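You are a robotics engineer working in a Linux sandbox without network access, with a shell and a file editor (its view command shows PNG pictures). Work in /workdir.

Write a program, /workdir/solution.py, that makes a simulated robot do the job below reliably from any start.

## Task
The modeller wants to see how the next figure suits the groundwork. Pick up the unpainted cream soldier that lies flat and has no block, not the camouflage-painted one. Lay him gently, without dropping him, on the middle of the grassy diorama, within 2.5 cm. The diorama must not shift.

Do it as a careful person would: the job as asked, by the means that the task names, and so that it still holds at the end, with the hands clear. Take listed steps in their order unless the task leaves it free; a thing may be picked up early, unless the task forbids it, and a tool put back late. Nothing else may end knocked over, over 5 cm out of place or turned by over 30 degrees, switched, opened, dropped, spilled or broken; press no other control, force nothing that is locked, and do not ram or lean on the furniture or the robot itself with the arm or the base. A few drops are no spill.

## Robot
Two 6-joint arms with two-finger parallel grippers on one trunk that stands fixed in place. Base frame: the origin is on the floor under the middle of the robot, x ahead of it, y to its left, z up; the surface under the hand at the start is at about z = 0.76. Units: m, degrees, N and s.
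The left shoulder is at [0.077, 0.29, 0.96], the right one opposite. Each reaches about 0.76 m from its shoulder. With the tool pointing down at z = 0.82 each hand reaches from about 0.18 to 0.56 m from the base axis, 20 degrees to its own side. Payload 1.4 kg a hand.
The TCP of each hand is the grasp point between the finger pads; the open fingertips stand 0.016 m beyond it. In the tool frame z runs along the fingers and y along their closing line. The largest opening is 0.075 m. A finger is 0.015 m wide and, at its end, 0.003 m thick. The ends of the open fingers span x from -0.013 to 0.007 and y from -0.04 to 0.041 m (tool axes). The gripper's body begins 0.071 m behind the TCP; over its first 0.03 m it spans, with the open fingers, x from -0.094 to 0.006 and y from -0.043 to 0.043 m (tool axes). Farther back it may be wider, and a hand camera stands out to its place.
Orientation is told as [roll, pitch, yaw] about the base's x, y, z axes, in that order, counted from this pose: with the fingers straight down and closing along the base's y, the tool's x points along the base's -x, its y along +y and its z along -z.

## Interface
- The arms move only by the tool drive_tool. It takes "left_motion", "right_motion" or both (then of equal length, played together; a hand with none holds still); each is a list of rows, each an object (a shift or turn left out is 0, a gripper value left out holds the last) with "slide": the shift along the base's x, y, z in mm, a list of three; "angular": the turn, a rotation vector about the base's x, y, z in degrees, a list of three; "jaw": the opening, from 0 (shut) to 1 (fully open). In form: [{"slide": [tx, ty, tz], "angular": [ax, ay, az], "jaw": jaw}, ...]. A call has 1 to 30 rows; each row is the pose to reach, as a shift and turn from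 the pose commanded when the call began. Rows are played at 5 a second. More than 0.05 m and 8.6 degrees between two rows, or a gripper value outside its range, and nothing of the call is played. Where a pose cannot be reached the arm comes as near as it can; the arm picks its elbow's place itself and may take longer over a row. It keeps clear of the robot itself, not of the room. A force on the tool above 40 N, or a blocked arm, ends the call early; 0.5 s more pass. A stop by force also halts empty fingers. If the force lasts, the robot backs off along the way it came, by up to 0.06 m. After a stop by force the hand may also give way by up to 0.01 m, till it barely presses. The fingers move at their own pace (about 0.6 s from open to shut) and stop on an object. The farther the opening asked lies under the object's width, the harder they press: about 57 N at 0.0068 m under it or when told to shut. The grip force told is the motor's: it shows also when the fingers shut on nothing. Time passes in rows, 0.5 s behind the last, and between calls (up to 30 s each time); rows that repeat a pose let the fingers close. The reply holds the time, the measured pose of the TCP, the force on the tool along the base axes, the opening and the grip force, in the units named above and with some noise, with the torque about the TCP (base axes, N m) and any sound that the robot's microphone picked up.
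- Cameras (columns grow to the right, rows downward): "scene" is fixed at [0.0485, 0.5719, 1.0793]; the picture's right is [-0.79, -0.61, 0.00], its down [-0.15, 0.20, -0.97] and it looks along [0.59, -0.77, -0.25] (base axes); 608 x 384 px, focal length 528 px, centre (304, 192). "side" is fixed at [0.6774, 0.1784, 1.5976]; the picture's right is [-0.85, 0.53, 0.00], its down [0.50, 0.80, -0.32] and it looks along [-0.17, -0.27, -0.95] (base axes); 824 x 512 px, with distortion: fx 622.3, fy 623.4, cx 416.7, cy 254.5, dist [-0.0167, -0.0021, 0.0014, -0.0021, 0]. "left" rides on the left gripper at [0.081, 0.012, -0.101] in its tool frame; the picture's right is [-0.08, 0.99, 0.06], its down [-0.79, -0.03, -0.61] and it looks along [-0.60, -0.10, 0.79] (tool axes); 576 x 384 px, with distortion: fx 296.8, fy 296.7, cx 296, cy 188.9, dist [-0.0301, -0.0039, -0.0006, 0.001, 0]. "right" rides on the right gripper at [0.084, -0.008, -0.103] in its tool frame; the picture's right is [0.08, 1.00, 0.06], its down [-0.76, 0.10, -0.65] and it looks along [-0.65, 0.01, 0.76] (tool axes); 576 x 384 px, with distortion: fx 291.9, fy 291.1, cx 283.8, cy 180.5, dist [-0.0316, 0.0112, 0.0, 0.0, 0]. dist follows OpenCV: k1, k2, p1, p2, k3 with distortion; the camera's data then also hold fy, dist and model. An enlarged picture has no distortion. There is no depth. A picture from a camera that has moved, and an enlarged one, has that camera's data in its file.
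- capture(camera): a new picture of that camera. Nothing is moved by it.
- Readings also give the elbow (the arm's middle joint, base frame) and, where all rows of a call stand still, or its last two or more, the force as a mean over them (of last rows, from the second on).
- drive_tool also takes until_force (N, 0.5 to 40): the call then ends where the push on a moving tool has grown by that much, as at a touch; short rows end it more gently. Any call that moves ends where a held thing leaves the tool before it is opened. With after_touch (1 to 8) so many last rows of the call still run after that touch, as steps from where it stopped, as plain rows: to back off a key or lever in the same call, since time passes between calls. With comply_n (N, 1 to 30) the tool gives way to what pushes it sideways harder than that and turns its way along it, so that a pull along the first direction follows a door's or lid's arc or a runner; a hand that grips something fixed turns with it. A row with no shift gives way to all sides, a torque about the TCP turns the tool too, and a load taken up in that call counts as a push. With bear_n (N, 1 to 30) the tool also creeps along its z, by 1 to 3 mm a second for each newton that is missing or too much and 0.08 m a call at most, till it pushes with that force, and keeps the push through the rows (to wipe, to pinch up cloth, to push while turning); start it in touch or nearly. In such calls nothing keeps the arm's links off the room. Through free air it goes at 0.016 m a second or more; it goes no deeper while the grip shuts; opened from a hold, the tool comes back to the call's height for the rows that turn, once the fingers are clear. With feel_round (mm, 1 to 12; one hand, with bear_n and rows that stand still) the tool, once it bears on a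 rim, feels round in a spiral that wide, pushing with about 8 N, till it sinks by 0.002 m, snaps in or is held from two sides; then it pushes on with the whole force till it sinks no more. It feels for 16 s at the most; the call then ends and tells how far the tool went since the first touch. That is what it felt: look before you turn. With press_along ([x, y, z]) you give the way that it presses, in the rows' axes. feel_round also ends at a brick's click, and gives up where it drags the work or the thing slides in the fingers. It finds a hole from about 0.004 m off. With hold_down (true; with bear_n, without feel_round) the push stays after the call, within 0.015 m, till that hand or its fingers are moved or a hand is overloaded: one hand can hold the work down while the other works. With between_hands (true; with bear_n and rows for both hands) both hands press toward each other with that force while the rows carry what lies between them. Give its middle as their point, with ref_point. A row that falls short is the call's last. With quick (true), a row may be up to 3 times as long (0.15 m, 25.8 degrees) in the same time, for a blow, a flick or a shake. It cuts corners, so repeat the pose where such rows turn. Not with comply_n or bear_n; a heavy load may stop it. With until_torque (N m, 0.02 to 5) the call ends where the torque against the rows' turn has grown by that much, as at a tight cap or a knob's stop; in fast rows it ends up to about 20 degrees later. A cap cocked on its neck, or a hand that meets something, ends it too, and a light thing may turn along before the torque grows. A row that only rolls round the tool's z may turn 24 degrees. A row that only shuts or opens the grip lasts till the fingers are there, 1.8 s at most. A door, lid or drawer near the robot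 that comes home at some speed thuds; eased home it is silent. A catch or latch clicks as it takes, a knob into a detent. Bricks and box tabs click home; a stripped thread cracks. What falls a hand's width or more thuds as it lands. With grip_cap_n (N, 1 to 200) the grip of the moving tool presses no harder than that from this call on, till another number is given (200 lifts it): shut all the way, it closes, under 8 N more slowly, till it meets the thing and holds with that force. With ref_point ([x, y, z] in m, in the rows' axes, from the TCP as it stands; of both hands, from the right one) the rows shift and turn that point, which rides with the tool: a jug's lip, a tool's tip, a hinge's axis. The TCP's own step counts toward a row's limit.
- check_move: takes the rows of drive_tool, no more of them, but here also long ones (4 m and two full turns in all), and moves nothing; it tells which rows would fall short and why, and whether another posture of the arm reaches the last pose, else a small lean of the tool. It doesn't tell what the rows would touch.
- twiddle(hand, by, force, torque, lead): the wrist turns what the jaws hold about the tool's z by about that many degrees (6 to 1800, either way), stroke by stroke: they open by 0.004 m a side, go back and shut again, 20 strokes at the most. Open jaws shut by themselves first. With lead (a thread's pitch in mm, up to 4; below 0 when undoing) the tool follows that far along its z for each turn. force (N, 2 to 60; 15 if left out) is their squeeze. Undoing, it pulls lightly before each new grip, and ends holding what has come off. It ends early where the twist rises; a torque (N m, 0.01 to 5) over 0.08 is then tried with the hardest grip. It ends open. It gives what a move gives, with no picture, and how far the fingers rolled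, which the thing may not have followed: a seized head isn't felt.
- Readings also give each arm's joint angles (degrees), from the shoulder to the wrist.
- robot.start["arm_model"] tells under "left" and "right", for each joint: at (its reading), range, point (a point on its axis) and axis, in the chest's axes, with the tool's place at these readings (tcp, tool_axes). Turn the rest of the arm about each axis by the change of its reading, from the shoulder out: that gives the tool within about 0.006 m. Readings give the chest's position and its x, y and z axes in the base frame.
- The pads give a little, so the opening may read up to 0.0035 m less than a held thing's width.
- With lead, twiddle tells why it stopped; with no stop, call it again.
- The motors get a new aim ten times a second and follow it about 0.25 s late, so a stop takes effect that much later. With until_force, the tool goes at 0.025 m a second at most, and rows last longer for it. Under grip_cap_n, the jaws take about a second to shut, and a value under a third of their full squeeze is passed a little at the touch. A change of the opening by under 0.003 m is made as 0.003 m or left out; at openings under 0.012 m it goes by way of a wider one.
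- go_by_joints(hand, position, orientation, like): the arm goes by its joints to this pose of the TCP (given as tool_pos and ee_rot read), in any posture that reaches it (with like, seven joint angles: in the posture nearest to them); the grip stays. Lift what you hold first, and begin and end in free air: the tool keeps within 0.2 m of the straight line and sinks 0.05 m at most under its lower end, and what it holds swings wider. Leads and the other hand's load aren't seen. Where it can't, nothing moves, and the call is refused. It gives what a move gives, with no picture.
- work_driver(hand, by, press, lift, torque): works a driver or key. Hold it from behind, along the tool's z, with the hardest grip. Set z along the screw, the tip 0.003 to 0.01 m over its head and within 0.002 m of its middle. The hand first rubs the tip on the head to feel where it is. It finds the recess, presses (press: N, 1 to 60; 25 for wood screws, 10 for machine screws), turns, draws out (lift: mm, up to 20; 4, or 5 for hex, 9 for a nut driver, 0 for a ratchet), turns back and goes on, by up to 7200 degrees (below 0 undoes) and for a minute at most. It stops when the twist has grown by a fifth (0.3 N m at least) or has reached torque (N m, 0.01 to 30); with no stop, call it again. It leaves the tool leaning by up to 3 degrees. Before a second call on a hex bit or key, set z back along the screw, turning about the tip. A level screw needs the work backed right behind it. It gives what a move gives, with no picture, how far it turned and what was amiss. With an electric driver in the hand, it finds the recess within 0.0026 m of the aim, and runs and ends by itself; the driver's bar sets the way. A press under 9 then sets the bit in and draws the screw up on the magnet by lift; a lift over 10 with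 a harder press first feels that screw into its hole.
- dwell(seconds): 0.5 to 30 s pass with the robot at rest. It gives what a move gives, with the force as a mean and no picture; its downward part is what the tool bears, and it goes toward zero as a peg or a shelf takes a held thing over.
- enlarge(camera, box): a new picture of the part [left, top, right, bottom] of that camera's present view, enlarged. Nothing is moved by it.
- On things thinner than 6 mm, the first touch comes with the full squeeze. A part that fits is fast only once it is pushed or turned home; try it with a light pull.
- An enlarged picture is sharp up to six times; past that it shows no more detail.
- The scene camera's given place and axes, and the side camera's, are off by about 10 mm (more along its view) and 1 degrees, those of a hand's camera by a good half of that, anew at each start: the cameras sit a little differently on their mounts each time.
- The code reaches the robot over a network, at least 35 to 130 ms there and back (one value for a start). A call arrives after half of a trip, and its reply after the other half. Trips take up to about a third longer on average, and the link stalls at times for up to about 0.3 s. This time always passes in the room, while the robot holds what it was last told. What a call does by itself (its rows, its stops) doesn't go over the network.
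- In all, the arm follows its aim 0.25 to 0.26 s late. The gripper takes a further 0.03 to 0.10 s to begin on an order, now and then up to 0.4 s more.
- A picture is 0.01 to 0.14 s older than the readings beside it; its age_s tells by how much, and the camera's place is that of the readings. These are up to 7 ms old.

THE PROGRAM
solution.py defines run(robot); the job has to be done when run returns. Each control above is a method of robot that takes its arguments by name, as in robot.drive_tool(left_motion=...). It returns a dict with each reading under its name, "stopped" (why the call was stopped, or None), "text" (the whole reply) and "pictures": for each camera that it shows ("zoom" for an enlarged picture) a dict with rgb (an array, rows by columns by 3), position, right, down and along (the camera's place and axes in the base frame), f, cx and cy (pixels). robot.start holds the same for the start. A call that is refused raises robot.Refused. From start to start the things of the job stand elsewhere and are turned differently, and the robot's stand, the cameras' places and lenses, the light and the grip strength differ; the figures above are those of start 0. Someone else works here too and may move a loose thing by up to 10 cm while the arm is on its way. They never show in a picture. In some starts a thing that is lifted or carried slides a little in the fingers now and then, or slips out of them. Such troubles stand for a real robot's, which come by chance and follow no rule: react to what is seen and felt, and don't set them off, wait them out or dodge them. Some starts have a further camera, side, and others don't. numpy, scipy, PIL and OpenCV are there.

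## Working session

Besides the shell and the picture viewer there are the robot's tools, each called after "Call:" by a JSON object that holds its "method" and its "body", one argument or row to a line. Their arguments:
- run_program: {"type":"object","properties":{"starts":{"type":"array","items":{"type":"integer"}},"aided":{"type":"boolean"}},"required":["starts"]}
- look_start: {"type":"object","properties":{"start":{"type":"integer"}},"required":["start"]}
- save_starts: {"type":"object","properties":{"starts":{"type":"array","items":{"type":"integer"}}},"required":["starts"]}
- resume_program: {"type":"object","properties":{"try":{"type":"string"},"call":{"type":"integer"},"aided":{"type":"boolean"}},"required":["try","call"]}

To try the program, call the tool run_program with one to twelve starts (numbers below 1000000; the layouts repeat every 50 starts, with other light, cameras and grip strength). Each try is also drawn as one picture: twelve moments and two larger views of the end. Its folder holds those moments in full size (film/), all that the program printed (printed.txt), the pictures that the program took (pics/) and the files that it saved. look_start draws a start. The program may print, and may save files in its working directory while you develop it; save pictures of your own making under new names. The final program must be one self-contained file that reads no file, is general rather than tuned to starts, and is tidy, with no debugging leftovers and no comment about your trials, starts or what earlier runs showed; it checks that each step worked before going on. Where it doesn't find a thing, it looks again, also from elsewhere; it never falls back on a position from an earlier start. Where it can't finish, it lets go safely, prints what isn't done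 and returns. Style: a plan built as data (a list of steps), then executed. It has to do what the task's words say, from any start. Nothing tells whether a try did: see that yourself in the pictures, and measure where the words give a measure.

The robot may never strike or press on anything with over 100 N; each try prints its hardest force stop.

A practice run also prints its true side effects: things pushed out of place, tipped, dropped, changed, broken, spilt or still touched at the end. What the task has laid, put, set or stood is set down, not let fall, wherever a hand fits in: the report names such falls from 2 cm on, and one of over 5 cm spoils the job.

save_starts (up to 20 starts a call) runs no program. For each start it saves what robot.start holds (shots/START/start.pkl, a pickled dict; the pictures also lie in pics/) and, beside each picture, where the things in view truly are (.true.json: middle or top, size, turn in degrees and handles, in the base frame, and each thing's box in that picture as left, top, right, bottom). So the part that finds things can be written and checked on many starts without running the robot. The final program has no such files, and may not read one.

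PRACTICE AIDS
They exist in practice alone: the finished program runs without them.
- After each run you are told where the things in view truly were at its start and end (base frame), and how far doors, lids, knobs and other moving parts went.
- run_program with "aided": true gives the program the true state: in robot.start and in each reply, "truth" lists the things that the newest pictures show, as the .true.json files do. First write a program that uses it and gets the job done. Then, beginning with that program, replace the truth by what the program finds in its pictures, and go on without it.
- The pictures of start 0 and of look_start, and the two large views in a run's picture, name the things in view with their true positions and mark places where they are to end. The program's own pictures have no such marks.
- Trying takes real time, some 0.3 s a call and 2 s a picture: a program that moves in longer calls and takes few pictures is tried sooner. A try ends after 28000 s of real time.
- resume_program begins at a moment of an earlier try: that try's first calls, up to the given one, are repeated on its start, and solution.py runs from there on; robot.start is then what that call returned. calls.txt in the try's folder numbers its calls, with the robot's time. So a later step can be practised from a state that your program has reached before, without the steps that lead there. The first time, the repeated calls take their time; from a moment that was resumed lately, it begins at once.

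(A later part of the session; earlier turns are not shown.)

Call:
{"method": "run_program", "body": {
  "starts": [8113,8921,513,532,529,531,535,550],
  "aided": true
}}

```text
start 8113: the program ran to its end; ended at 159 s after 99 calls; force stops 0; side effects: none; picture: runs/025_start8113/film.png
truly, at the start (base frame, m): unpainted figurine middle [0.593, -0.094, 0.771], turned -92.0 degrees; grassy diorama middle [0.615, 0.128, 0.774], turned -84.0 degrees; sand decal sheet middle [0.575, -0.187, 0.767], its own corners [[0.513, -0.127, 0.767], [0.504, -0.234, 0.767], [0.641, -0.244, 0.767], [0.648, -0.153, 0.767]], 100% lying open; decal water dish middle [0.456, -0.384, 0.776], turned -102.0 degrees; green decal sheet middle [0.602, -0.201, 0.767], its own corners [[0.532, -0.132, 0.768], [0.523, -0.257, 0.768], [0.672, -0.269, 0.768], [0.681, -0.143, 0.768]], 100% lying open; blue paper towel middle [0.604, -0.052, 0.766], its own corners [[0.501, 0.233, 0.766], [0.458, -0.317, 0.766], [0.689, -0.335, 0.766], [0.761, 0.213, 0.766]], 100% lying open; red round paint brush middle [0.586, 0.301, 0.766], turned -4.0 degrees; blue mop dusting brush middle [0.588, 0.326, 0.767], turned -4.0 degrees; black flat pigment brush middle [0.59, 0.351, 0.766], turned -5.0 degrees; camouflaged figurine middle [0.676, -0.122, 0.798], turned -134.0 degrees
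truly, at the end (base frame, m): unpainted figurine middle [0.614, 0.128, 0.786], turned -117.0 degrees; grassy diorama middle [0.615, 0.128, 0.774], turned -84.0 degrees; sand decal sheet middle [0.575, -0.187, 0.767], its own corners [[0.513, -0.127, 0.767], [0.504, -0.234, 0.767], [0.641, -0.244, 0.767], [0.648, -0.153, 0.767]], 100% lying open; green decal sheet middle [0.602, -0.201, 0.767], its own corners [[0.532, -0.132, 0.768], [0.523, -0.257, 0.768], [0.672, -0.269, 0.768], [0.681, -0.143, 0.768]], 100% lying open; blue paper towel middle [0.604, -0.052, 0.766], its own corners [[0.501, 0.233, 0.766], [0.458, -0.317, 0.766], [0.689, -0.335, 0.766], [0.761, 0.213, 0.766]], 100% lying open; decal water dish middle [0.456, -0.384, 0.776], turned -102.0 degrees; camouflaged figurine middle [0.676, -0.122, 0.798], turned -134.0 degrees; tank crew box lid middle [0.75, -0.166, 0.879], turned to -0.0 degrees (shut 0.0, open 170.0); red round paint brush middle [0.586, 0.301, 0.766], turned -4.0 degrees; green craft mat middle [0.684, -0.031, 0.764], turned -94.0 degrees
truly, parts that move: tank crew box lid turns from 0 (shut) to 170 (open) degrees: -0 at the start, -0 to -0 on the way, -0 at the end
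The soldier lies 0.2 cm from the middle of the diorama. cpu 31

start 8921: the program ran to its end; ended at 342 s after 194 calls; force stops 0; side effects: none; picture: runs/025_start8921/film.png
truly, at the start (base frame, m): unpainted figurine middle [0.559, -0.128, 0.778], turned -90.0 degrees; grassy diorama middle [0.556, 0.047, 0.781], turned 170.0 degrees; sand decal sheet middle [0.543, -0.221, 0.773], its own corners [[0.479, -0.163, 0.773], [0.473, -0.27, 0.773], [0.61, -0.277, 0.773], [0.615, -0.186, 0.773]], 100% lying open; blue paper towel middle [0.569, -0.086, 0.773], its own corners [[0.46, 0.197, 0.773], [0.429, -0.354, 0.773], [0.66, -0.367, 0.773], [0.72, 0.182, 0.773]], 100% lying open; green decal sheet middle [0.57, -0.235, 0.774], its own corners [[0.499, -0.167, 0.775], [0.492, -0.293, 0.775], [0.641, -0.301, 0.774], [0.648, -0.176, 0.774]], 100% lying open; decal water dish middle [0.393, -0.429, 0.783], turned -73.0 degrees; red round paint brush middle [0.544, 0.266, 0.772], turned -3.0 degrees; blue mop dusting brush middle [0.545, 0.291, 0.774], turned -3.0 degrees; black flat pigment brush middle [0.547, 0.316, 0.773], turned -4.0 degrees; yellow liner brush middle [0.548, 0.341, 0.772], turned -3.0 degrees; camouflaged figurine middle [0.643, -0.154, 0.804], turned -133.0 degrees; green craft mat middle [0.648, -0.064, 0.771], turned -93.0 degrees; mixing cup middle [0.545, -0.435, 0.788], turned -92.0 degrees; tank crew box lid middle [0.717, -0.197, 0.889], turned to -0.0 degrees (shut 0.0, open 170.0); water warmer switch middle [0.429, -0.533, 0.792], turned to -7.0 degrees (shut -7.0, open 7.0)
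truly, at the end (base frame, m): unpainted figurine middle [0.551, 0.043, 0.791], turned -56.0 degrees; grassy diorama middle [0.553, 0.045, 0.781], turned 170.0 degrees; sand decal sheet middle [0.543, -0.221, 0.773], its own corners [[0.479, -0.163, 0.773], [0.473, -0.27, 0.773], [0.61, -0.277, 0.773], [0.615, -0.186, 0.773]], 100% lying open; blue paper towel middle [0.569, -0.086, 0.773], its own corners [[0.46, 0.197, 0.773], [0.429, -0.354, 0.773], [0.66, -0.367, 0.773], [0.72, 0.182, 0.773]], 100% lying open; green decal sheet middle [0.57, -0.235, 0.774], its own corners [[0.499, -0.167, 0.775], [0.492, -0.293, 0.775], [0.641, -0.301, 0.774], [0.648, -0.176, 0.774]], 100% lying open; camouflaged figurine middle [0.643, -0.154, 0.804], turned -133.0 degrees; red round paint brush middle [0.544, 0.266, 0.772], turned -3.0 degrees; black flat pigment brush middle [0.547, 0.316, 0.773], turned -4.0 degrees; blue mop dusting brush middle [0.545, 0.291, 0.774], turned -3.0 degrees; decal water dish middle [0.393, -0.429, 0.783], turned -73.0 degrees; tank crew box lid middle [0.717, -0.197, 0.889], turned to -0.0 degrees (shut 0.0, open 170.0); yellow liner brush middle [0.548, 0.341, 0.772], turned -3.0 degrees; green craft mat middle [0.648, -0.064, 0.771], turned -93.0 degrees; tank crew box middle [0.719, -0.198, 0.831], turned -108.0 degrees; rust jar lid middle [0.715, -0.109, 0.809], turned -91.0 degrees
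truly, parts that move: tank crew box lid turns from 0 (shut) to 170 (open) degrees: -0 at the start, -0 to -0 on the way, -0 at the end; water warmer switch turns from -7 (shut) to 7 (open) degrees: -7 at the start, -7 to -7 on the way, -7 at the end; right turret hatch turns from 0 (shut) to 110 (open) degrees: -0 at the start, -0 to -0 on the way, -0 at the end; left turret hatch turns from 0 (shut) to 110 (open) degrees: -0 at the start, -0 to -0 on the way, -0 at the end; tank turret turns from 0 (shut) to 90 (open) degrees: -0 at the start, -0 to -0 on the way, -0 at the end
Could not yet lay him down: stopped in row 1 (right hand): the held thing left the tool; the commanded pose is
Could not yet let go: stopped in row 1 (right hand): the held thing left the tool; the commanded pose is now t
Could not yet grip him: the fingers did not get hold of him.
Could not yet bring the fingers down beside him: the fingers met something on their way down.
The soldier lies 0.1 cm from the middle of the diorama. cpu 58

start 513: the program ran to its end; ended at 221 s after 130 calls; force stops 0; side effects: none; picture: runs/025_start513/film.png
truly, at the start (base frame, m): unpainted figurine middle [0.593, -0.094, 0.771], turned -92.0 degrees; grassy diorama middle [0.615, 0.128, 0.774], turned -84.0 degrees; sand decal sheet middle [0.575, -0.187, 0.767], its own corners [[0.513, -0.127, 0.767], [0.504, -0.234, 0.767], [0.641, -0.244, 0.767], [0.648, -0.153, 0.767]], 100% lying open; blue paper towel middle [0.604, -0.052, 0.766], its own corners [[0.501, 0.233, 0.766], [0.458, -0.317, 0.766], [0.689, -0.335, 0.766], [0.761, 0.213, 0.766]], 100% lying open; green decal sheet middle [0.602, -0.201, 0.767], its own corners [[0.532, -0.132, 0.768], [0.523,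 -0.257, 0.768], [0.672, -0.269, 0.768], [0.681, -0.143, 0.768]], 100% lying open; decal water dish middle [0.456, -0.384, 0.776], turned -102.0 degrees; camouflaged figurine middle [0.676, -0.122, 0.798], turned -134.0 degrees; red round paint brush middle [0.586, 0.301, 0.766], turned -4.0 degrees; blue mop dusting brush middle [0.588, 0.326, 0.767], turned -4.0 degrees; black flat pigment brush middle [0.59, 0.351, 0.766], turned -5.0 degrees; green craft mat middle [0.684, -0.031, 0.764], turned -94.0 degrees; tank crew box lid middle [0.75, -0.166, 0.879], turned to -0.0 degrees (shut 0.0, open 170.0); yellow liner brush middle [0.602, 0.408, 0.765], turned -14.0 degrees
truly, at the end (base frame, m): unpainted figurine middle [0.617, 0.127, 0.786], turned -112.0 degrees; grassy diorama middle [0.615, 0.128, 0.774], turned -84.0 degrees; sand decal sheet middle [0.575, -0.187, 0.767], its own corners [[0.513, -0.127, 0.767], [0.504, -0.234, 0.767], [0.641, -0.244, 0.767], [0.648, -0.153, 0.767]], 100% lying open; green decal sheet middle [0.602, -0.201, 0.767], its own corners [[0.532, -0.132, 0.768], [0.523, -0.257, 0.768], [0.672, -0.269, 0.768], [0.681, -0.143, 0.768]], 100% lying open; blue paper towel middle [0.604, -0.052, 0.766], its own corners [[0.501, 0.233, 0.766], [0.458, -0.317, 0.766], [0.689, -0.335, 0.766], [0.761, 0.213, 0.766]], 100% lying open; decal water dish middle [0.456, -0.384, 0.776], turned -102.0 degrees; camouflaged figurine middle [0.676, -0.122, 0.798], turned -134.0 degrees; tank crew box lid middle [0.75, -0.166, 0.879], turned to -0.0 degrees (shut 0.0, open 170.0); red round paint brush middle [0.586, 0.301, 0.766], turned -4.0 degrees
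truly, parts that move: tank crew box lid turns from 0 (shut) to 170 (open) degrees: -0 at the start, -0 to -0 on the way, -0 at the end
Could not yet see him lie on the middle: he is 9.5 cm from the middle and has yet to be laid on it.
The soldier lies 0.3 cm from the middle of the diorama. cpu 43

start 532: the program ran to its end; ended at 138 s after 66 calls; force stops 0; side effects: none; picture: runs/025_start532/film.png
truly, at the start (base frame, m): unpainted figurine middle [0.584, -0.041, 0.773], turned -84.0 degrees; grassy diorama middle [0.529, 0.182, 0.777], turned 70.0 degrees; red round paint brush middle [0.524, 0.35, 0.768], turned 4.0 degrees; sand decal sheet middle [0.579, -0.135, 0.769], its own corners [[0.509, -0.084, 0.769], [0.515, -0.191, 0.769], [0.652, -0.183, 0.769], [0.647, -0.092, 0.769]], 100% lying open; blue mop dusting brush middle [0.523, 0.375, 0.77], turned 3.0 degrees; black flat pigment brush middle [0.485, 0.42, 0.769], turned -1.0 degrees; blue paper towel middle [0.589, 0.003, 0.769], its own corners [[0.449, 0.271, 0.769], [0.481, -0.28, 0.769], [0.712, -0.267, 0.769], [0.709, 0.286, 0.769]], 100% lying open; green decal sheet middle [0.607, -0.145, 0.77], its own corners [[0.529, -0.086, 0.771], [0.536, -0.212, 0.771], [0.686, -0.203, 0.77], [0.678, -0.078, 0.77]], 100% lying open; yellow liner brush middle [0.489, 0.472, 0.768], turned -12.0 degrees; camouflaged figurine middle [0.671, -0.057, 0.8], turned -126.0 degrees; green craft mat middle [0.666, 0.034, 0.767], turned -87.0 degrees; decal water dish middle [0.542, -0.363, 0.779], turned -44.0 degrees; right turret hatch middle [0.573, 0.522, 0.834], turned to -0.0 degrees (shut 0.0, open 110.0); dark earth jar lid middle [0.739, 0.083, 0.805], turned -80.0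 degrees; dark earth pigment jar middle [0.741, 0.083, 0.785], turned -80.0 degrees; tank crew box lid middle [0.75, -0.091, 0.882], turned to -0.0 degrees (shut 0.0, open 170.0)
truly, at the end (base frame, m): unpainted figurine middle [0.532, 0.179, 0.788], turned -108.0 degrees; grassy diorama middle [0.529, 0.182, 0.777], turned 70.0 degrees; sand decal sheet middle [0.579, -0.135, 0.769], its own corners [[0.509, -0.084, 0.769], [0.515, -0.191, 0.769], [0.652, -0.183, 0.769], [0.647, -0.092, 0.769]], 100% lying open; green decal sheet middle [0.607, -0.145, 0.77], its own corners [[0.529, -0.086, 0.771], [0.536, -0.212, 0.771], [0.686, -0.203, 0.77], [0.678, -0.078, 0.77]], 100% lying open; blue paper towel middle [0.589, 0.003, 0.769], its own corners [[0.449, 0.271, 0.769], [0.481, -0.28, 0.769], [0.712, -0.267, 0.769], [0.709, 0.286, 0.769]], 100% lying open; decal water dish middle [0.542, -0.363, 0.779], turned -44.0 degrees; red round paint brush middle [0.524, 0.35, 0.768], turned 4.0 degrees; camouflaged figurine middle [0.671, -0.057, 0.8], turned -126.0 degrees; black flat pigment brush middle [0.485, 0.42, 0.769], turned -1.0 degrees; blue mop dusting brush middle [0.523, 0.375, 0.77], turned 3.0 degrees; tank crew box lid middle [0.75, -0.091, 0.882], turned to -0.0 degrees (shut 0.0, open 170.0); water warmer switch middle [0.501, -0.458, 0.787], turned to -7.0 degrees (shut -7.0, open 7.0)
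truly, parts that move: right turret hatch turns from 0 (shut) to 110 (open) degrees: -0 at the start, -0 to -0 on the way, -0 at the end; tank crew box lid turns from 0 (shut) to 170 (open) degrees: -0 at the start, -0 to -0 on the way, -0 at the end; water warmer switch turns from -7 (shut) to 7 (open) degrees: -7 at the start, -7 to -7 on the way, -7 at the end
The soldier lies 0.5 cm from the middle of the diorama. cpu 30

start 529: the program ran to its end; ended at 143 s after 77 calls; force stops 0; side effects: none; picture: runs/025_start529/film.png
truly, at the start (base frame, m): unpainted figurine middle [0.535, -0.14, 0.771], turned -87.0 degrees; grassy diorama middle [0.518, 0.099, 0.773], turned -1.0 degrees; red round paint brush middle [0.499, 0.253, 0.765], turned 0.0 degrees; blue mop dusting brush middle [0.5, 0.278, 0.767], turned 0.0 degrees; decal water dish middle [0.399, -0.444, 0.776], turned -130.0 degrees; black flat pigment brush middle [0.55, 0.301, 0.766], turned 2.0 degrees; yellow liner brush middle [0.527, 0.334, 0.765], turned -2.0 degrees; water warmer middle [0.476, -0.577, 0.772], turned -90.0 degrees; blue paper towel middle [0.543, -0.097, 0.766], its own corners [[0.419, 0.179, 0.766], [0.417, -0.373, 0.766], [0.649, -0.374, 0.766], [0.68, 0.178, 0.766]], 100% lying open; mixing cup middle [0.537, -0.479, 0.781], turned -33.0 degrees; right turret hatch middle [0.563, 0.45, 0.831], turned to -0.0 degrees (shut 0.0, open 110.0); green craft mat middle [0.621, -0.071, 0.764], turned -90.0 degrees; tank turret middle [0.575, 0.461, 0.82], turned to -0.0 degrees (shut 0.0, open 90.0); tank barrel middle [0.639, 0.417, 0.819], turned to -0.0 degrees (shut 0.0, open 20.0); model tank middle [0.575, 0.461, 0.784], turned -34.0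 degrees; rinsing jar middle [0.702, 0.307, 0.797], turned -58.0 degrees
truly, at the end (base frame, m): unpainted figurine middle [0.521, 0.097, 0.785], turned -38.0 degrees; grassy diorama middle [0.519, 0.1, 0.773], turned -1.0 degrees; blue paper towel middle [0.543, -0.097, 0.766], its own corners [[0.42, 0.179, 0.766], [0.417, -0.373, 0.766], [0.649, -0.374, 0.766], [0.68, 0.178, 0.766]], 100% lying open; sand decal sheet middle [0.524, -0.234, 0.766], its own corners [[0.458, -0.179, 0.766], [0.457, -0.286, 0.766], [0.594, -0.287, 0.766], [0.595, -0.195, 0.766]], 100% lying open; red round paint brush middle [0.499, 0.253, 0.765], turned 0.0 degrees; green decal sheet middle [0.552, -0.246, 0.766], its own corners [[0.478, -0.182, 0.768], [0.477, -0.308, 0.767], [0.626, -0.309, 0.767], [0.627, -0.183, 0.767]], 100% lying open; blue mop dusting brush middle [0.5, 0.278, 0.767], turned 0.0 degrees; camouflaged figurine middle [0.62, -0.162, 0.797], turned -130.0 degrees; tank crew box lid middle [0.697, -0.201, 0.879], turned to -0.0 degrees (shut 0.0, open 170.0); green craft mat middle [0.621, -0.071, 0.764], turned -90.0 degrees; yellow liner brush middle [0.527, 0.334, 0.765], turned -2.0 degrees; black flat pigment brush middle [0.55, 0.301, 0.766], turned 2.0 degrees; rust jar lid middle [0.69, -0.113, 0.802], turned -88.0 degrees; decal water dish middle [0.399, -0.444, 0.776], turned -130.0 degrees; right turret hatch middle [0.563, 0.45, 0.831], turned to -0.0 degrees (shut 0.0, open 110.0); tank crew box middle [0.699, -0.202, 0.822], turned -105.0 degrees
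truly, parts that move: right turret hatch turns from 0 (shut) to 110 (open) degrees: -0 at the start, -0 to -0 on the way, -0 at the end; tank turret turns from 0 (shut) to 90 (open) degrees: -0 at the start, -0 to -0 on the way, -0 at the end; tank barrel turns from 0 (shut) to 20 (open) degrees: -0 at the start, -0 to -0 on the way, -0 at the end; tank crew box lid turns from 0 (shut) to 170 (open) degrees: -0 at the start, -0 to -0 on the way, -0 at the end; left turret hatch turns from 0 (shut) to 110 (open) degrees: -0 at the start, -0 to -0 on the way, -0 at the end
The soldier lies 0.3 cm from the middle of the diorama. cpu 30

start 531: the program ran to its end; ended at 142 s after 73 calls; force stops 0; side effects: none; picture: runs/025_start531/film.png
truly, at the start (base frame, m): unpainted figurine middle [0.557, -0.097, 0.759], turned -88.0 degrees; grassy diorama middle [0.483, 0.115, 0.761], turned -93.0 degrees; sand decal sheet middle [0.545, -0.191, 0.754], its own corners [[0.479, -0.135, 0.754], [0.478, -0.242, 0.754], [0.614, -0.244, 0.754], [0.616, -0.153, 0.754]], 100% lying open; green decal sheet middle [0.572, -0.203, 0.754], its own corners [[0.499, -0.139, 0.756], [0.497, -0.265, 0.755], [0.647, -0.266, 0.755], [0.648, -0.141, 0.755]], 100% lying open; blue paper towel middle [0.565, -0.054, 0.754], its own corners [[0.444, 0.223, 0.754], [0.437, -0.329, 0.754], [0.668, -0.332, 0.754], [0.704, 0.22, 0.754]], 100% lying open; red round paint brush middle [0.525, 0.296, 0.753], turned 0.0 degrees; blue mop dusting brush middle [0.525, 0.321, 0.755], turned -1.0 degrees; camouflaged figurine middle [0.642, -0.12, 0.785], turned -130.0 degrees; black flat pigment brush middle [0.525, 0.346, 0.754], turned -2.0 degrees; decal water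 dish middle [0.415, -0.402, 0.764], turned -109.0 degrees; yellow liner brush middle [0.526, 0.371, 0.753], turned -1.0 degrees; green craft mat middle [0.643, -0.029, 0.752], turned -91.0 degrees; tank crew box lid middle [0.718, -0.159, 0.855], turned to -0.0 degrees (shut 0.0, open 170.0); mixing cup middle [0.557, -0.412, 0.769], turned -124.0 degrees; tank crew box middle [0.72, -0.16, 0.804], turned -105.0 degrees; rust jar lid middle [0.712, -0.071, 0.79], turned -89.0 degrees
truly, at the end (base frame, m): unpainted figurine middle [0.482, 0.116, 0.772], turned -41.0 degrees; grassy diorama middle [0.483, 0.115, 0.761], turned -93.0 degrees; sand decal sheet middle [0.545, -0.191, 0.754], its own corners [[0.479, -0.135, 0.754], [0.478, -0.242, 0.754], [0.614, -0.244, 0.754], [0.616, -0.153, 0.754]], 100% lying open; blue paper towel middle [0.565, -0.054, 0.754], its own corners [[0.444, 0.223, 0.754], [0.437, -0.329, 0.754], [0.668, -0.332, 0.754], [0.704, 0.22, 0.754]], 100% lying open; green decal sheet middle [0.572, -0.203, 0.754], its own corners [[0.499, -0.139, 0.756], [0.497, -0.264, 0.755], [0.647, -0.266, 0.755], [0.648, -0.141, 0.755]], 100% lying open; camouflaged figurine middle [0.642, -0.12, 0.785], turned -130.0 degrees; decal water dish middle [0.415, -0.402, 0.764], turned -109.0 degrees; red round paint brush middle [0.525, 0.296, 0.753], turned 0.0 degrees; blue mop dusting brush middle [0.525, 0.321, 0.755], turned -1.0 degrees; black flat pigment brush middle [0.525, 0.346, 0.754], turned -2.0 degrees; tank crew box lid middle [0.718, -0.159, 0.855], turned to -0.0 degrees (shut 0.0, open 170.0); yellow liner brush middle [0.526, 0.371, 0.753], turned -1.0 degrees; green craft mat middle [0.643, -0.029, 0.752], turned -91.0 degrees
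truly, parts that move: tank crew box lid turns from 0 (shut) to 170 (open) degrees: -0 at the start, -0 to -0 on the way, -0 at the end; water warmer switch turns from -7 (shut) to 7 (open) degrees: -7 at the start, -7 to -7 on the way, -7 at the end; tank turret turns from 0 (shut) to 90 (open) degrees: -0 at the start, -0 to -0 on the way, -0 at the end
The soldier lies 0.3 cm from the middle of the diorama. cpu 32

start 535: the program ran to its end; ended at 135 s after 69 calls; force stops 0; side effects: none; picture: runs/025_start535/film.png
truly, at the start (base frame, m): unpainted figurine middle [0.54, -0.099, 0.759], turned -87.0 degrees; grassy diorama middle [0.493, 0.114, 0.762], turned -109.0 degrees; sand decal sheet middle [0.53, -0.193, 0.755], its own corners [[0.463, -0.138, 0.755], [0.463, -0.245, 0.755], [0.6, -0.245, 0.755], [0.6, -0.154, 0.755]], 100% lying open; green decal sheet middle [0.557, -0.205, 0.755], its own corners [[0.483, -0.141, 0.757], [0.483, -0.267, 0.756], [0.632, -0.267, 0.756], [0.632, -0.141, 0.756]], 100% lying open; blue paper towel middle [0.548, -0.056, 0.755], its own corners [[0.424, 0.22, 0.755], [0.423, -0.332, 0.755], [0.655, -0.332, 0.755], [0.684, 0.22, 0.755]], 100% lying open; decal water dish middle [0.418, -0.419, 0.765], turned -134.0 degrees; camouflaged figurine middle [0.626, -0.12, 0.786], turned -129.0 degrees; red round paint brush middle [0.503, 0.294, 0.754], turned 1.0 degrees; tank crew box lid middle [0.703, -0.159, 0.865], turned to -0.0 degrees (shut 0.0, open 170.0); green craft mat middle [0.626, -0.03, 0.753], turned -90.0 degrees; mixing cup middle [0.586, -0.391, 0.77], turned -136.0 degrees; blue mop dusting brush middle [0.533, 0.318, 0.756], turned 2.0 degrees
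truly, at the end (base frame, m): unpainted figurine middle [0.491, 0.114, 0.773], turned -50.0 degrees; grassy diorama middle [0.493, 0.114, 0.762], turned -109.0 degrees; sand decal sheet middle [0.53, -0.193, 0.755], its own corners [[0.463, -0.138, 0.755], [0.463, -0.245, 0.755], [0.6, -0.245, 0.755], [0.6, -0.154, 0.755]], 100% lying open; blue paper towel middle [0.548, -0.056, 0.755], its own corners [[0.424, 0.22, 0.755], [0.423, -0.332, 0.755], [0.655, -0.332, 0.755], [0.684, 0.22, 0.755]], 100% lying open; green decal sheet middle [0.557, -0.205, 0.755], its own corners [[0.483, -0.141, 0.757], [0.483, -0.267, 0.756], [0.632, -0.267, 0.756], [0.632, -0.141, 0.756]], 100% lying open; camouflaged figurine middle [0.626, -0.12, 0.786], turned -129.0 degrees; red round paint brush middle [0.503, 0.294, 0.754], turned 1.0 degrees; tank crew box lid middle [0.703, -0.159, 0.865], turned to -0.0 degrees (shut 0.0, open 170.0); decal water dish middle [0.418, -0.419, 0.765], turned -134.0 degrees; blue mop dusting brush middle [0.533, 0.318, 0.756], turned 2.0 degrees; yellow liner brush middle [0.471, 0.408, 0.754], turned 9.0 degrees; green craft mat middle [0.626, -0.03, 0.753], turned -90.0 degrees; black flat pigment brush middle [0.533, 0.367, 0.755], turned 22.0 degrees; tank crew box middle [0.704, -0.16, 0.81], turned -105.0 degrees; rust jar lid middle [0.696, -0.071, 0.791], turned -88.0 degrees
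truly, parts that move: tank crew box lid turns from 0 (shut) to 170 (open) degrees: -0 at the start, -0 to -0 on the way, -0 at the end; tank turret turns from 0 (shut) to 90 (open) degrees: -0 at the start, -0 to -0 on the way, -0 at the end
The soldier lies 0.1 cm from the middle of the diorama. cpu 31

start 550: the program ran to its end; ended at 256 s after 138 calls; force stops 0; side effects: none; picture: runs/025_start550/film.png
truly, at the start (base frame, m): unpainted figurine middle [0.657, -0.081, 0.768], turned -93.0 degrees; grassy diorama middle [0.616, 0.11, 0.771], turned 86.0 degrees; decal water dish middle [0.497, -0.368, 0.773], turned -75.0 degrees; sand decal sheet middle [0.638, -0.173, 0.763], its own corners [[0.576, -0.112, 0.763], [0.566, -0.219, 0.763], [0.702, -0.232, 0.763], [0.711, -0.141, 0.763]], 100% lying open; blue paper towel middle [0.669, -0.039, 0.763], its own corners [[0.572, 0.248, 0.763], [0.518, -0.301, 0.763], [0.748, -0.324, 0.763], [0.831, 0.222, 0.763]], 100% lying open; red round paint brush middle [0.659, 0.314, 0.762], turned -5.0 degrees; green decal sheet middle [0.664, -0.188, 0.764], its own corners [[0.596, -0.117, 0.765], [0.584, -0.242, 0.765], [0.732, -0.257, 0.764], [0.745, -0.132, 0.764]], 100% lying open; blue mop dusting brush middle [0.661, 0.339, 0.764], turned -6.0 degrees; black flat pigment brush middle [0.663, 0.364, 0.763], turned -7.0 degrees; yellow liner brush middle [0.666, 0.389, 0.762], turned -6.0 degrees; green craft mat middle [0.749, -0.02, 0.761], turned -96.0 degrees; water warmer switch middle [0.511, -0.48, 0.782], turned to -7.0 degrees (shut -7.0, open 7.0); camouflaged figurine middle [0.74, -0.11, 0.794], turned -135.0 degrees
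truly, at the end (base frame, m): unpainted figurine middle [0.622, 0.116, 0.781], turned 74.0 degrees; grassy diorama middle [0.617, 0.111, 0.771], turned 86.0 degrees; decal water dish middle [0.497, -0.368, 0.773], turned -75.0 degrees; sand decal sheet middle [0.638, -0.173, 0.763], its own corners [[0.576, -0.112, 0.763], [0.566, -0.219, 0.763], [0.702, -0.232, 0.763], [0.711, -0.141, 0.763]], 100% lying open; green decal sheet middle [0.664, -0.188, 0.764], its own corners [[0.596, -0.117, 0.765], [0.584, -0.242, 0.765], [0.732, -0.257, 0.764], [0.745, -0.132, 0.764]], 100% lying open
truly, parts that move: water warmer switch turns from -7 (shut) to 7 (open) degrees: -7 at the start, -7 to -7 on the way, -7 at the end; tank crew box lid turns from 0 (shut) to 170 (open) degrees: -0 at the start, -0 to -0 on the way, -0 at the end
Could not yet see him lie on the middle: he is 2.6 cm from the middle and has yet to be laid on it.
The soldier lies 0.6 cm from the middle of the diorama. cpu 64
```

```bash
cd /workdir && ls && ls runs | tail -20 && python rep.py 025
```

```text
all.pkl
collect.py
common.py
debug_tail.py
dev.py
ed.py
exp_base.py
free_tail.py
grip_tail.py
kin.py
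like.pkl
mk.sh
mkset.py
pics
rep.py
runs
scatter_tail.py
set.pkl
shots
slip_tail.py
solution.py
src
src_018
src_022
src_024
start0
t_ba.py
t_calls.py
t_cmd.py
t_creep.py
t_crop.py
t_cue.py
t_desc.py
t_dio.py
t_false.py
t_free.py
t_fric.py
t_fric2.py
t_gap.py
t_grips.py
t_gx.py
t_hard.py
t_held.py
t_ik.py
t_jerk.py
t_lag.py
t_like.py
t_pics.py
t_route.py
t_shape.py
t_show.py
t_sol.py
t_surv.py
t_ties.py
t_touch.py
tips.py
touch_tail.py
v
024_start8000
024_start8113
024_start8205
024_start8307
024_start8409
024_start8511
024_start8615
024_start8717
024_start8819
024_start8921
024_start9023
024_start9127
025_start513
025_start529
025_start531
025_start532
025_start535
025_start550
025_start8113
025_start8921
025_start513 ['r42/0', 'r39/0', 'l36/7', 'l36/6'] like ['0.84', '0.84', '0.84', '0.83', '0.82'] grip [('0.0096', '[ 5.6 -1.   4.1]'), ('0.0099', '[6.4 1.6 4.9]')] flank [('0.0208', '[ 4.6 -0.7  3.6]'), ('0.018', '[6.  1.6 7.5]')] overs 2 s(n20 min-0.7 end-0.7 e74) s(n1 min-0.1 end-0.1 e74) s(n15 min-1.2 end-1.2 e45) s(n13 min-0.3 end-0.3 e64) s(n8 min-0.3 end-0.3 e64) s(n15 min-0.2 end-0.2 e73) release [ 1. -1. -2.] release [0. 3. 0.] off [ 2. -1.] moved {}
025_start529 ['r39/1', 'r39/2'] like ['0.87', '0.85'] grip [('0.0133', '[8.2 0.2 2.9]')] flank [('0.0207', '[ 7.3 -1.   5.7]')] overs 1 s(n15 min-0.7 end-0.7 e99) s(n9 min-0.8 end-0.8 e100) s(n17 min-0.9 end-0.9 e59) release [ 1.  1. -1.] off [ 2. -3.] moved {'grassy diorama': [1.0, 1.0, 0.0]}
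025_start531 ['r32/2', 'r36/6'] like ['0.73', '0.71', '0.72'] grip [('0.0118', '[8.3 2.5 3.7]')] flank [('0.0181', '[6.9 1.8 6. ]')] overs 1 s(n14 min-0.8 end-0.8 e83) s(n9 min-0.5 end-0.5 e83) s(n12 min-1.1 end-1.1 e60) release [-1.  2. -1.] off [-1.  1.] moved {}
025_start532 ['l42/-6', 'l42/-4'] like ['0.84', '0.81'] grip [('0.0124', '[1.7 0.4 2.3]')] flank [('0.0191', '[1.8 0.5 2.3]')] overs 1 s(n16 min-0.8 end-0.8 e54) s(n1 min-1.4 end-1.4 e55) s(n13 min-0.6 end-0.6 e112) release [0. 0. 0.] off [ 3. -3.] moved {}
025_start535 ['r36/3', 'r36/5'] like ['0.87', '0.84'] grip [('0.0114', '[ 8.4 -1.4  3.6]')] flank [('0.0182', '[ 8.8 -1.2  5.7]')] overs 1 s(n17 min0.0 end-0.0 e86) s(n5 min-0.2 end-0.2 e86) s(n11 min-0.7 end-0.7 e53) release [ 1. -1. -1.] off [-2.  0.] moved {}
025_start550 ['r42/10', 'r42/9', 'l32/25', 'l32/25'] like ['0.89', '0.88', '0.87', '0.77', '0.77'] grip [('0.0061', '[ 1.1 -1.5  2.3]'), ('0.0099', '[1.3 4.9 4.5]')] flank [('0.0201', '[ 1.3 -1.4  6.4]'), ('0.0204', '[-0.   4.4  6.9]')] overs 2 s(n15 min-1.1 end-1.1 e51) s(n9 min-0.5 end-0.5 e51) s(n10 min-1.2 end-1.2 e38) s(n13 min-0.3 end-0.3 e58) s(n8 min-0.3 end-0.3 e59) s(n19 min-0.5 end-0.5 e58) release [-5.  4. -3.] release [ 1.  6. -6.] off [5. 5.] moved {'grassy diorama': [1.0, 1.0, 0.0]}
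025_start8113 ['l42/-30', 'l42/-30'] like ['0.82', '0.82'] grip [('0.0095', '[3.5 1.8 4.8]')] flank [('0.0255', '[ 7.3 -0.7  0.2]')] overs 1 s(n17 min-2.1 end-2.1 e39) s(n32 min-3.5 end0.6 e39) s(n13 min-0.3 end-0.3 e84) release [0. 0. 0.] off [-1.  0.] moved {}
025_start8921 ['r36/0', 'r36/0', 'r36/56', 'r39/58', 'r36/55', 'r39/56', 'r36/55', 'r39/57'] like ['0.89', '0.89', '0.86', '0.84', '0.84', '0.85', '0.85', '0.84', '0.84', '0.83'] grip [('0.0122', '[ 6.6 -0.2  3.8]'), ('0.0', '[2.3 5.3 5.3]'), ('0.0118', '[ 4.3 10.8  3.6]')] flank [('0.0179', '[ 5.9 -0.2  5.7]'), ('0.0179', '[2.8 4.9 8.4]'), ('0.0179', '[3.  8.4 7. ]')] overs 2 s(n17 min-0.1 end-0.1 e85) s(n6 min-0.5 end-0.5 e85) s(n17 min-0.8 end-0.8 e67) s(n6 min-0.2 end-0.2 e68) s(n12 min3.9 end3.9 e67) s(n17 min-1.4 end-1.4 e64) s(n9 min-2.3 end-2.3 e64) s(n13 min-0.4 end-0.4 e60) release [ -5. -10.  -4.] release [ 0. -1. -2.] off [-2. -2.] moved {'grassy diorama': [-3.0, -2.0, 0.0]}
```

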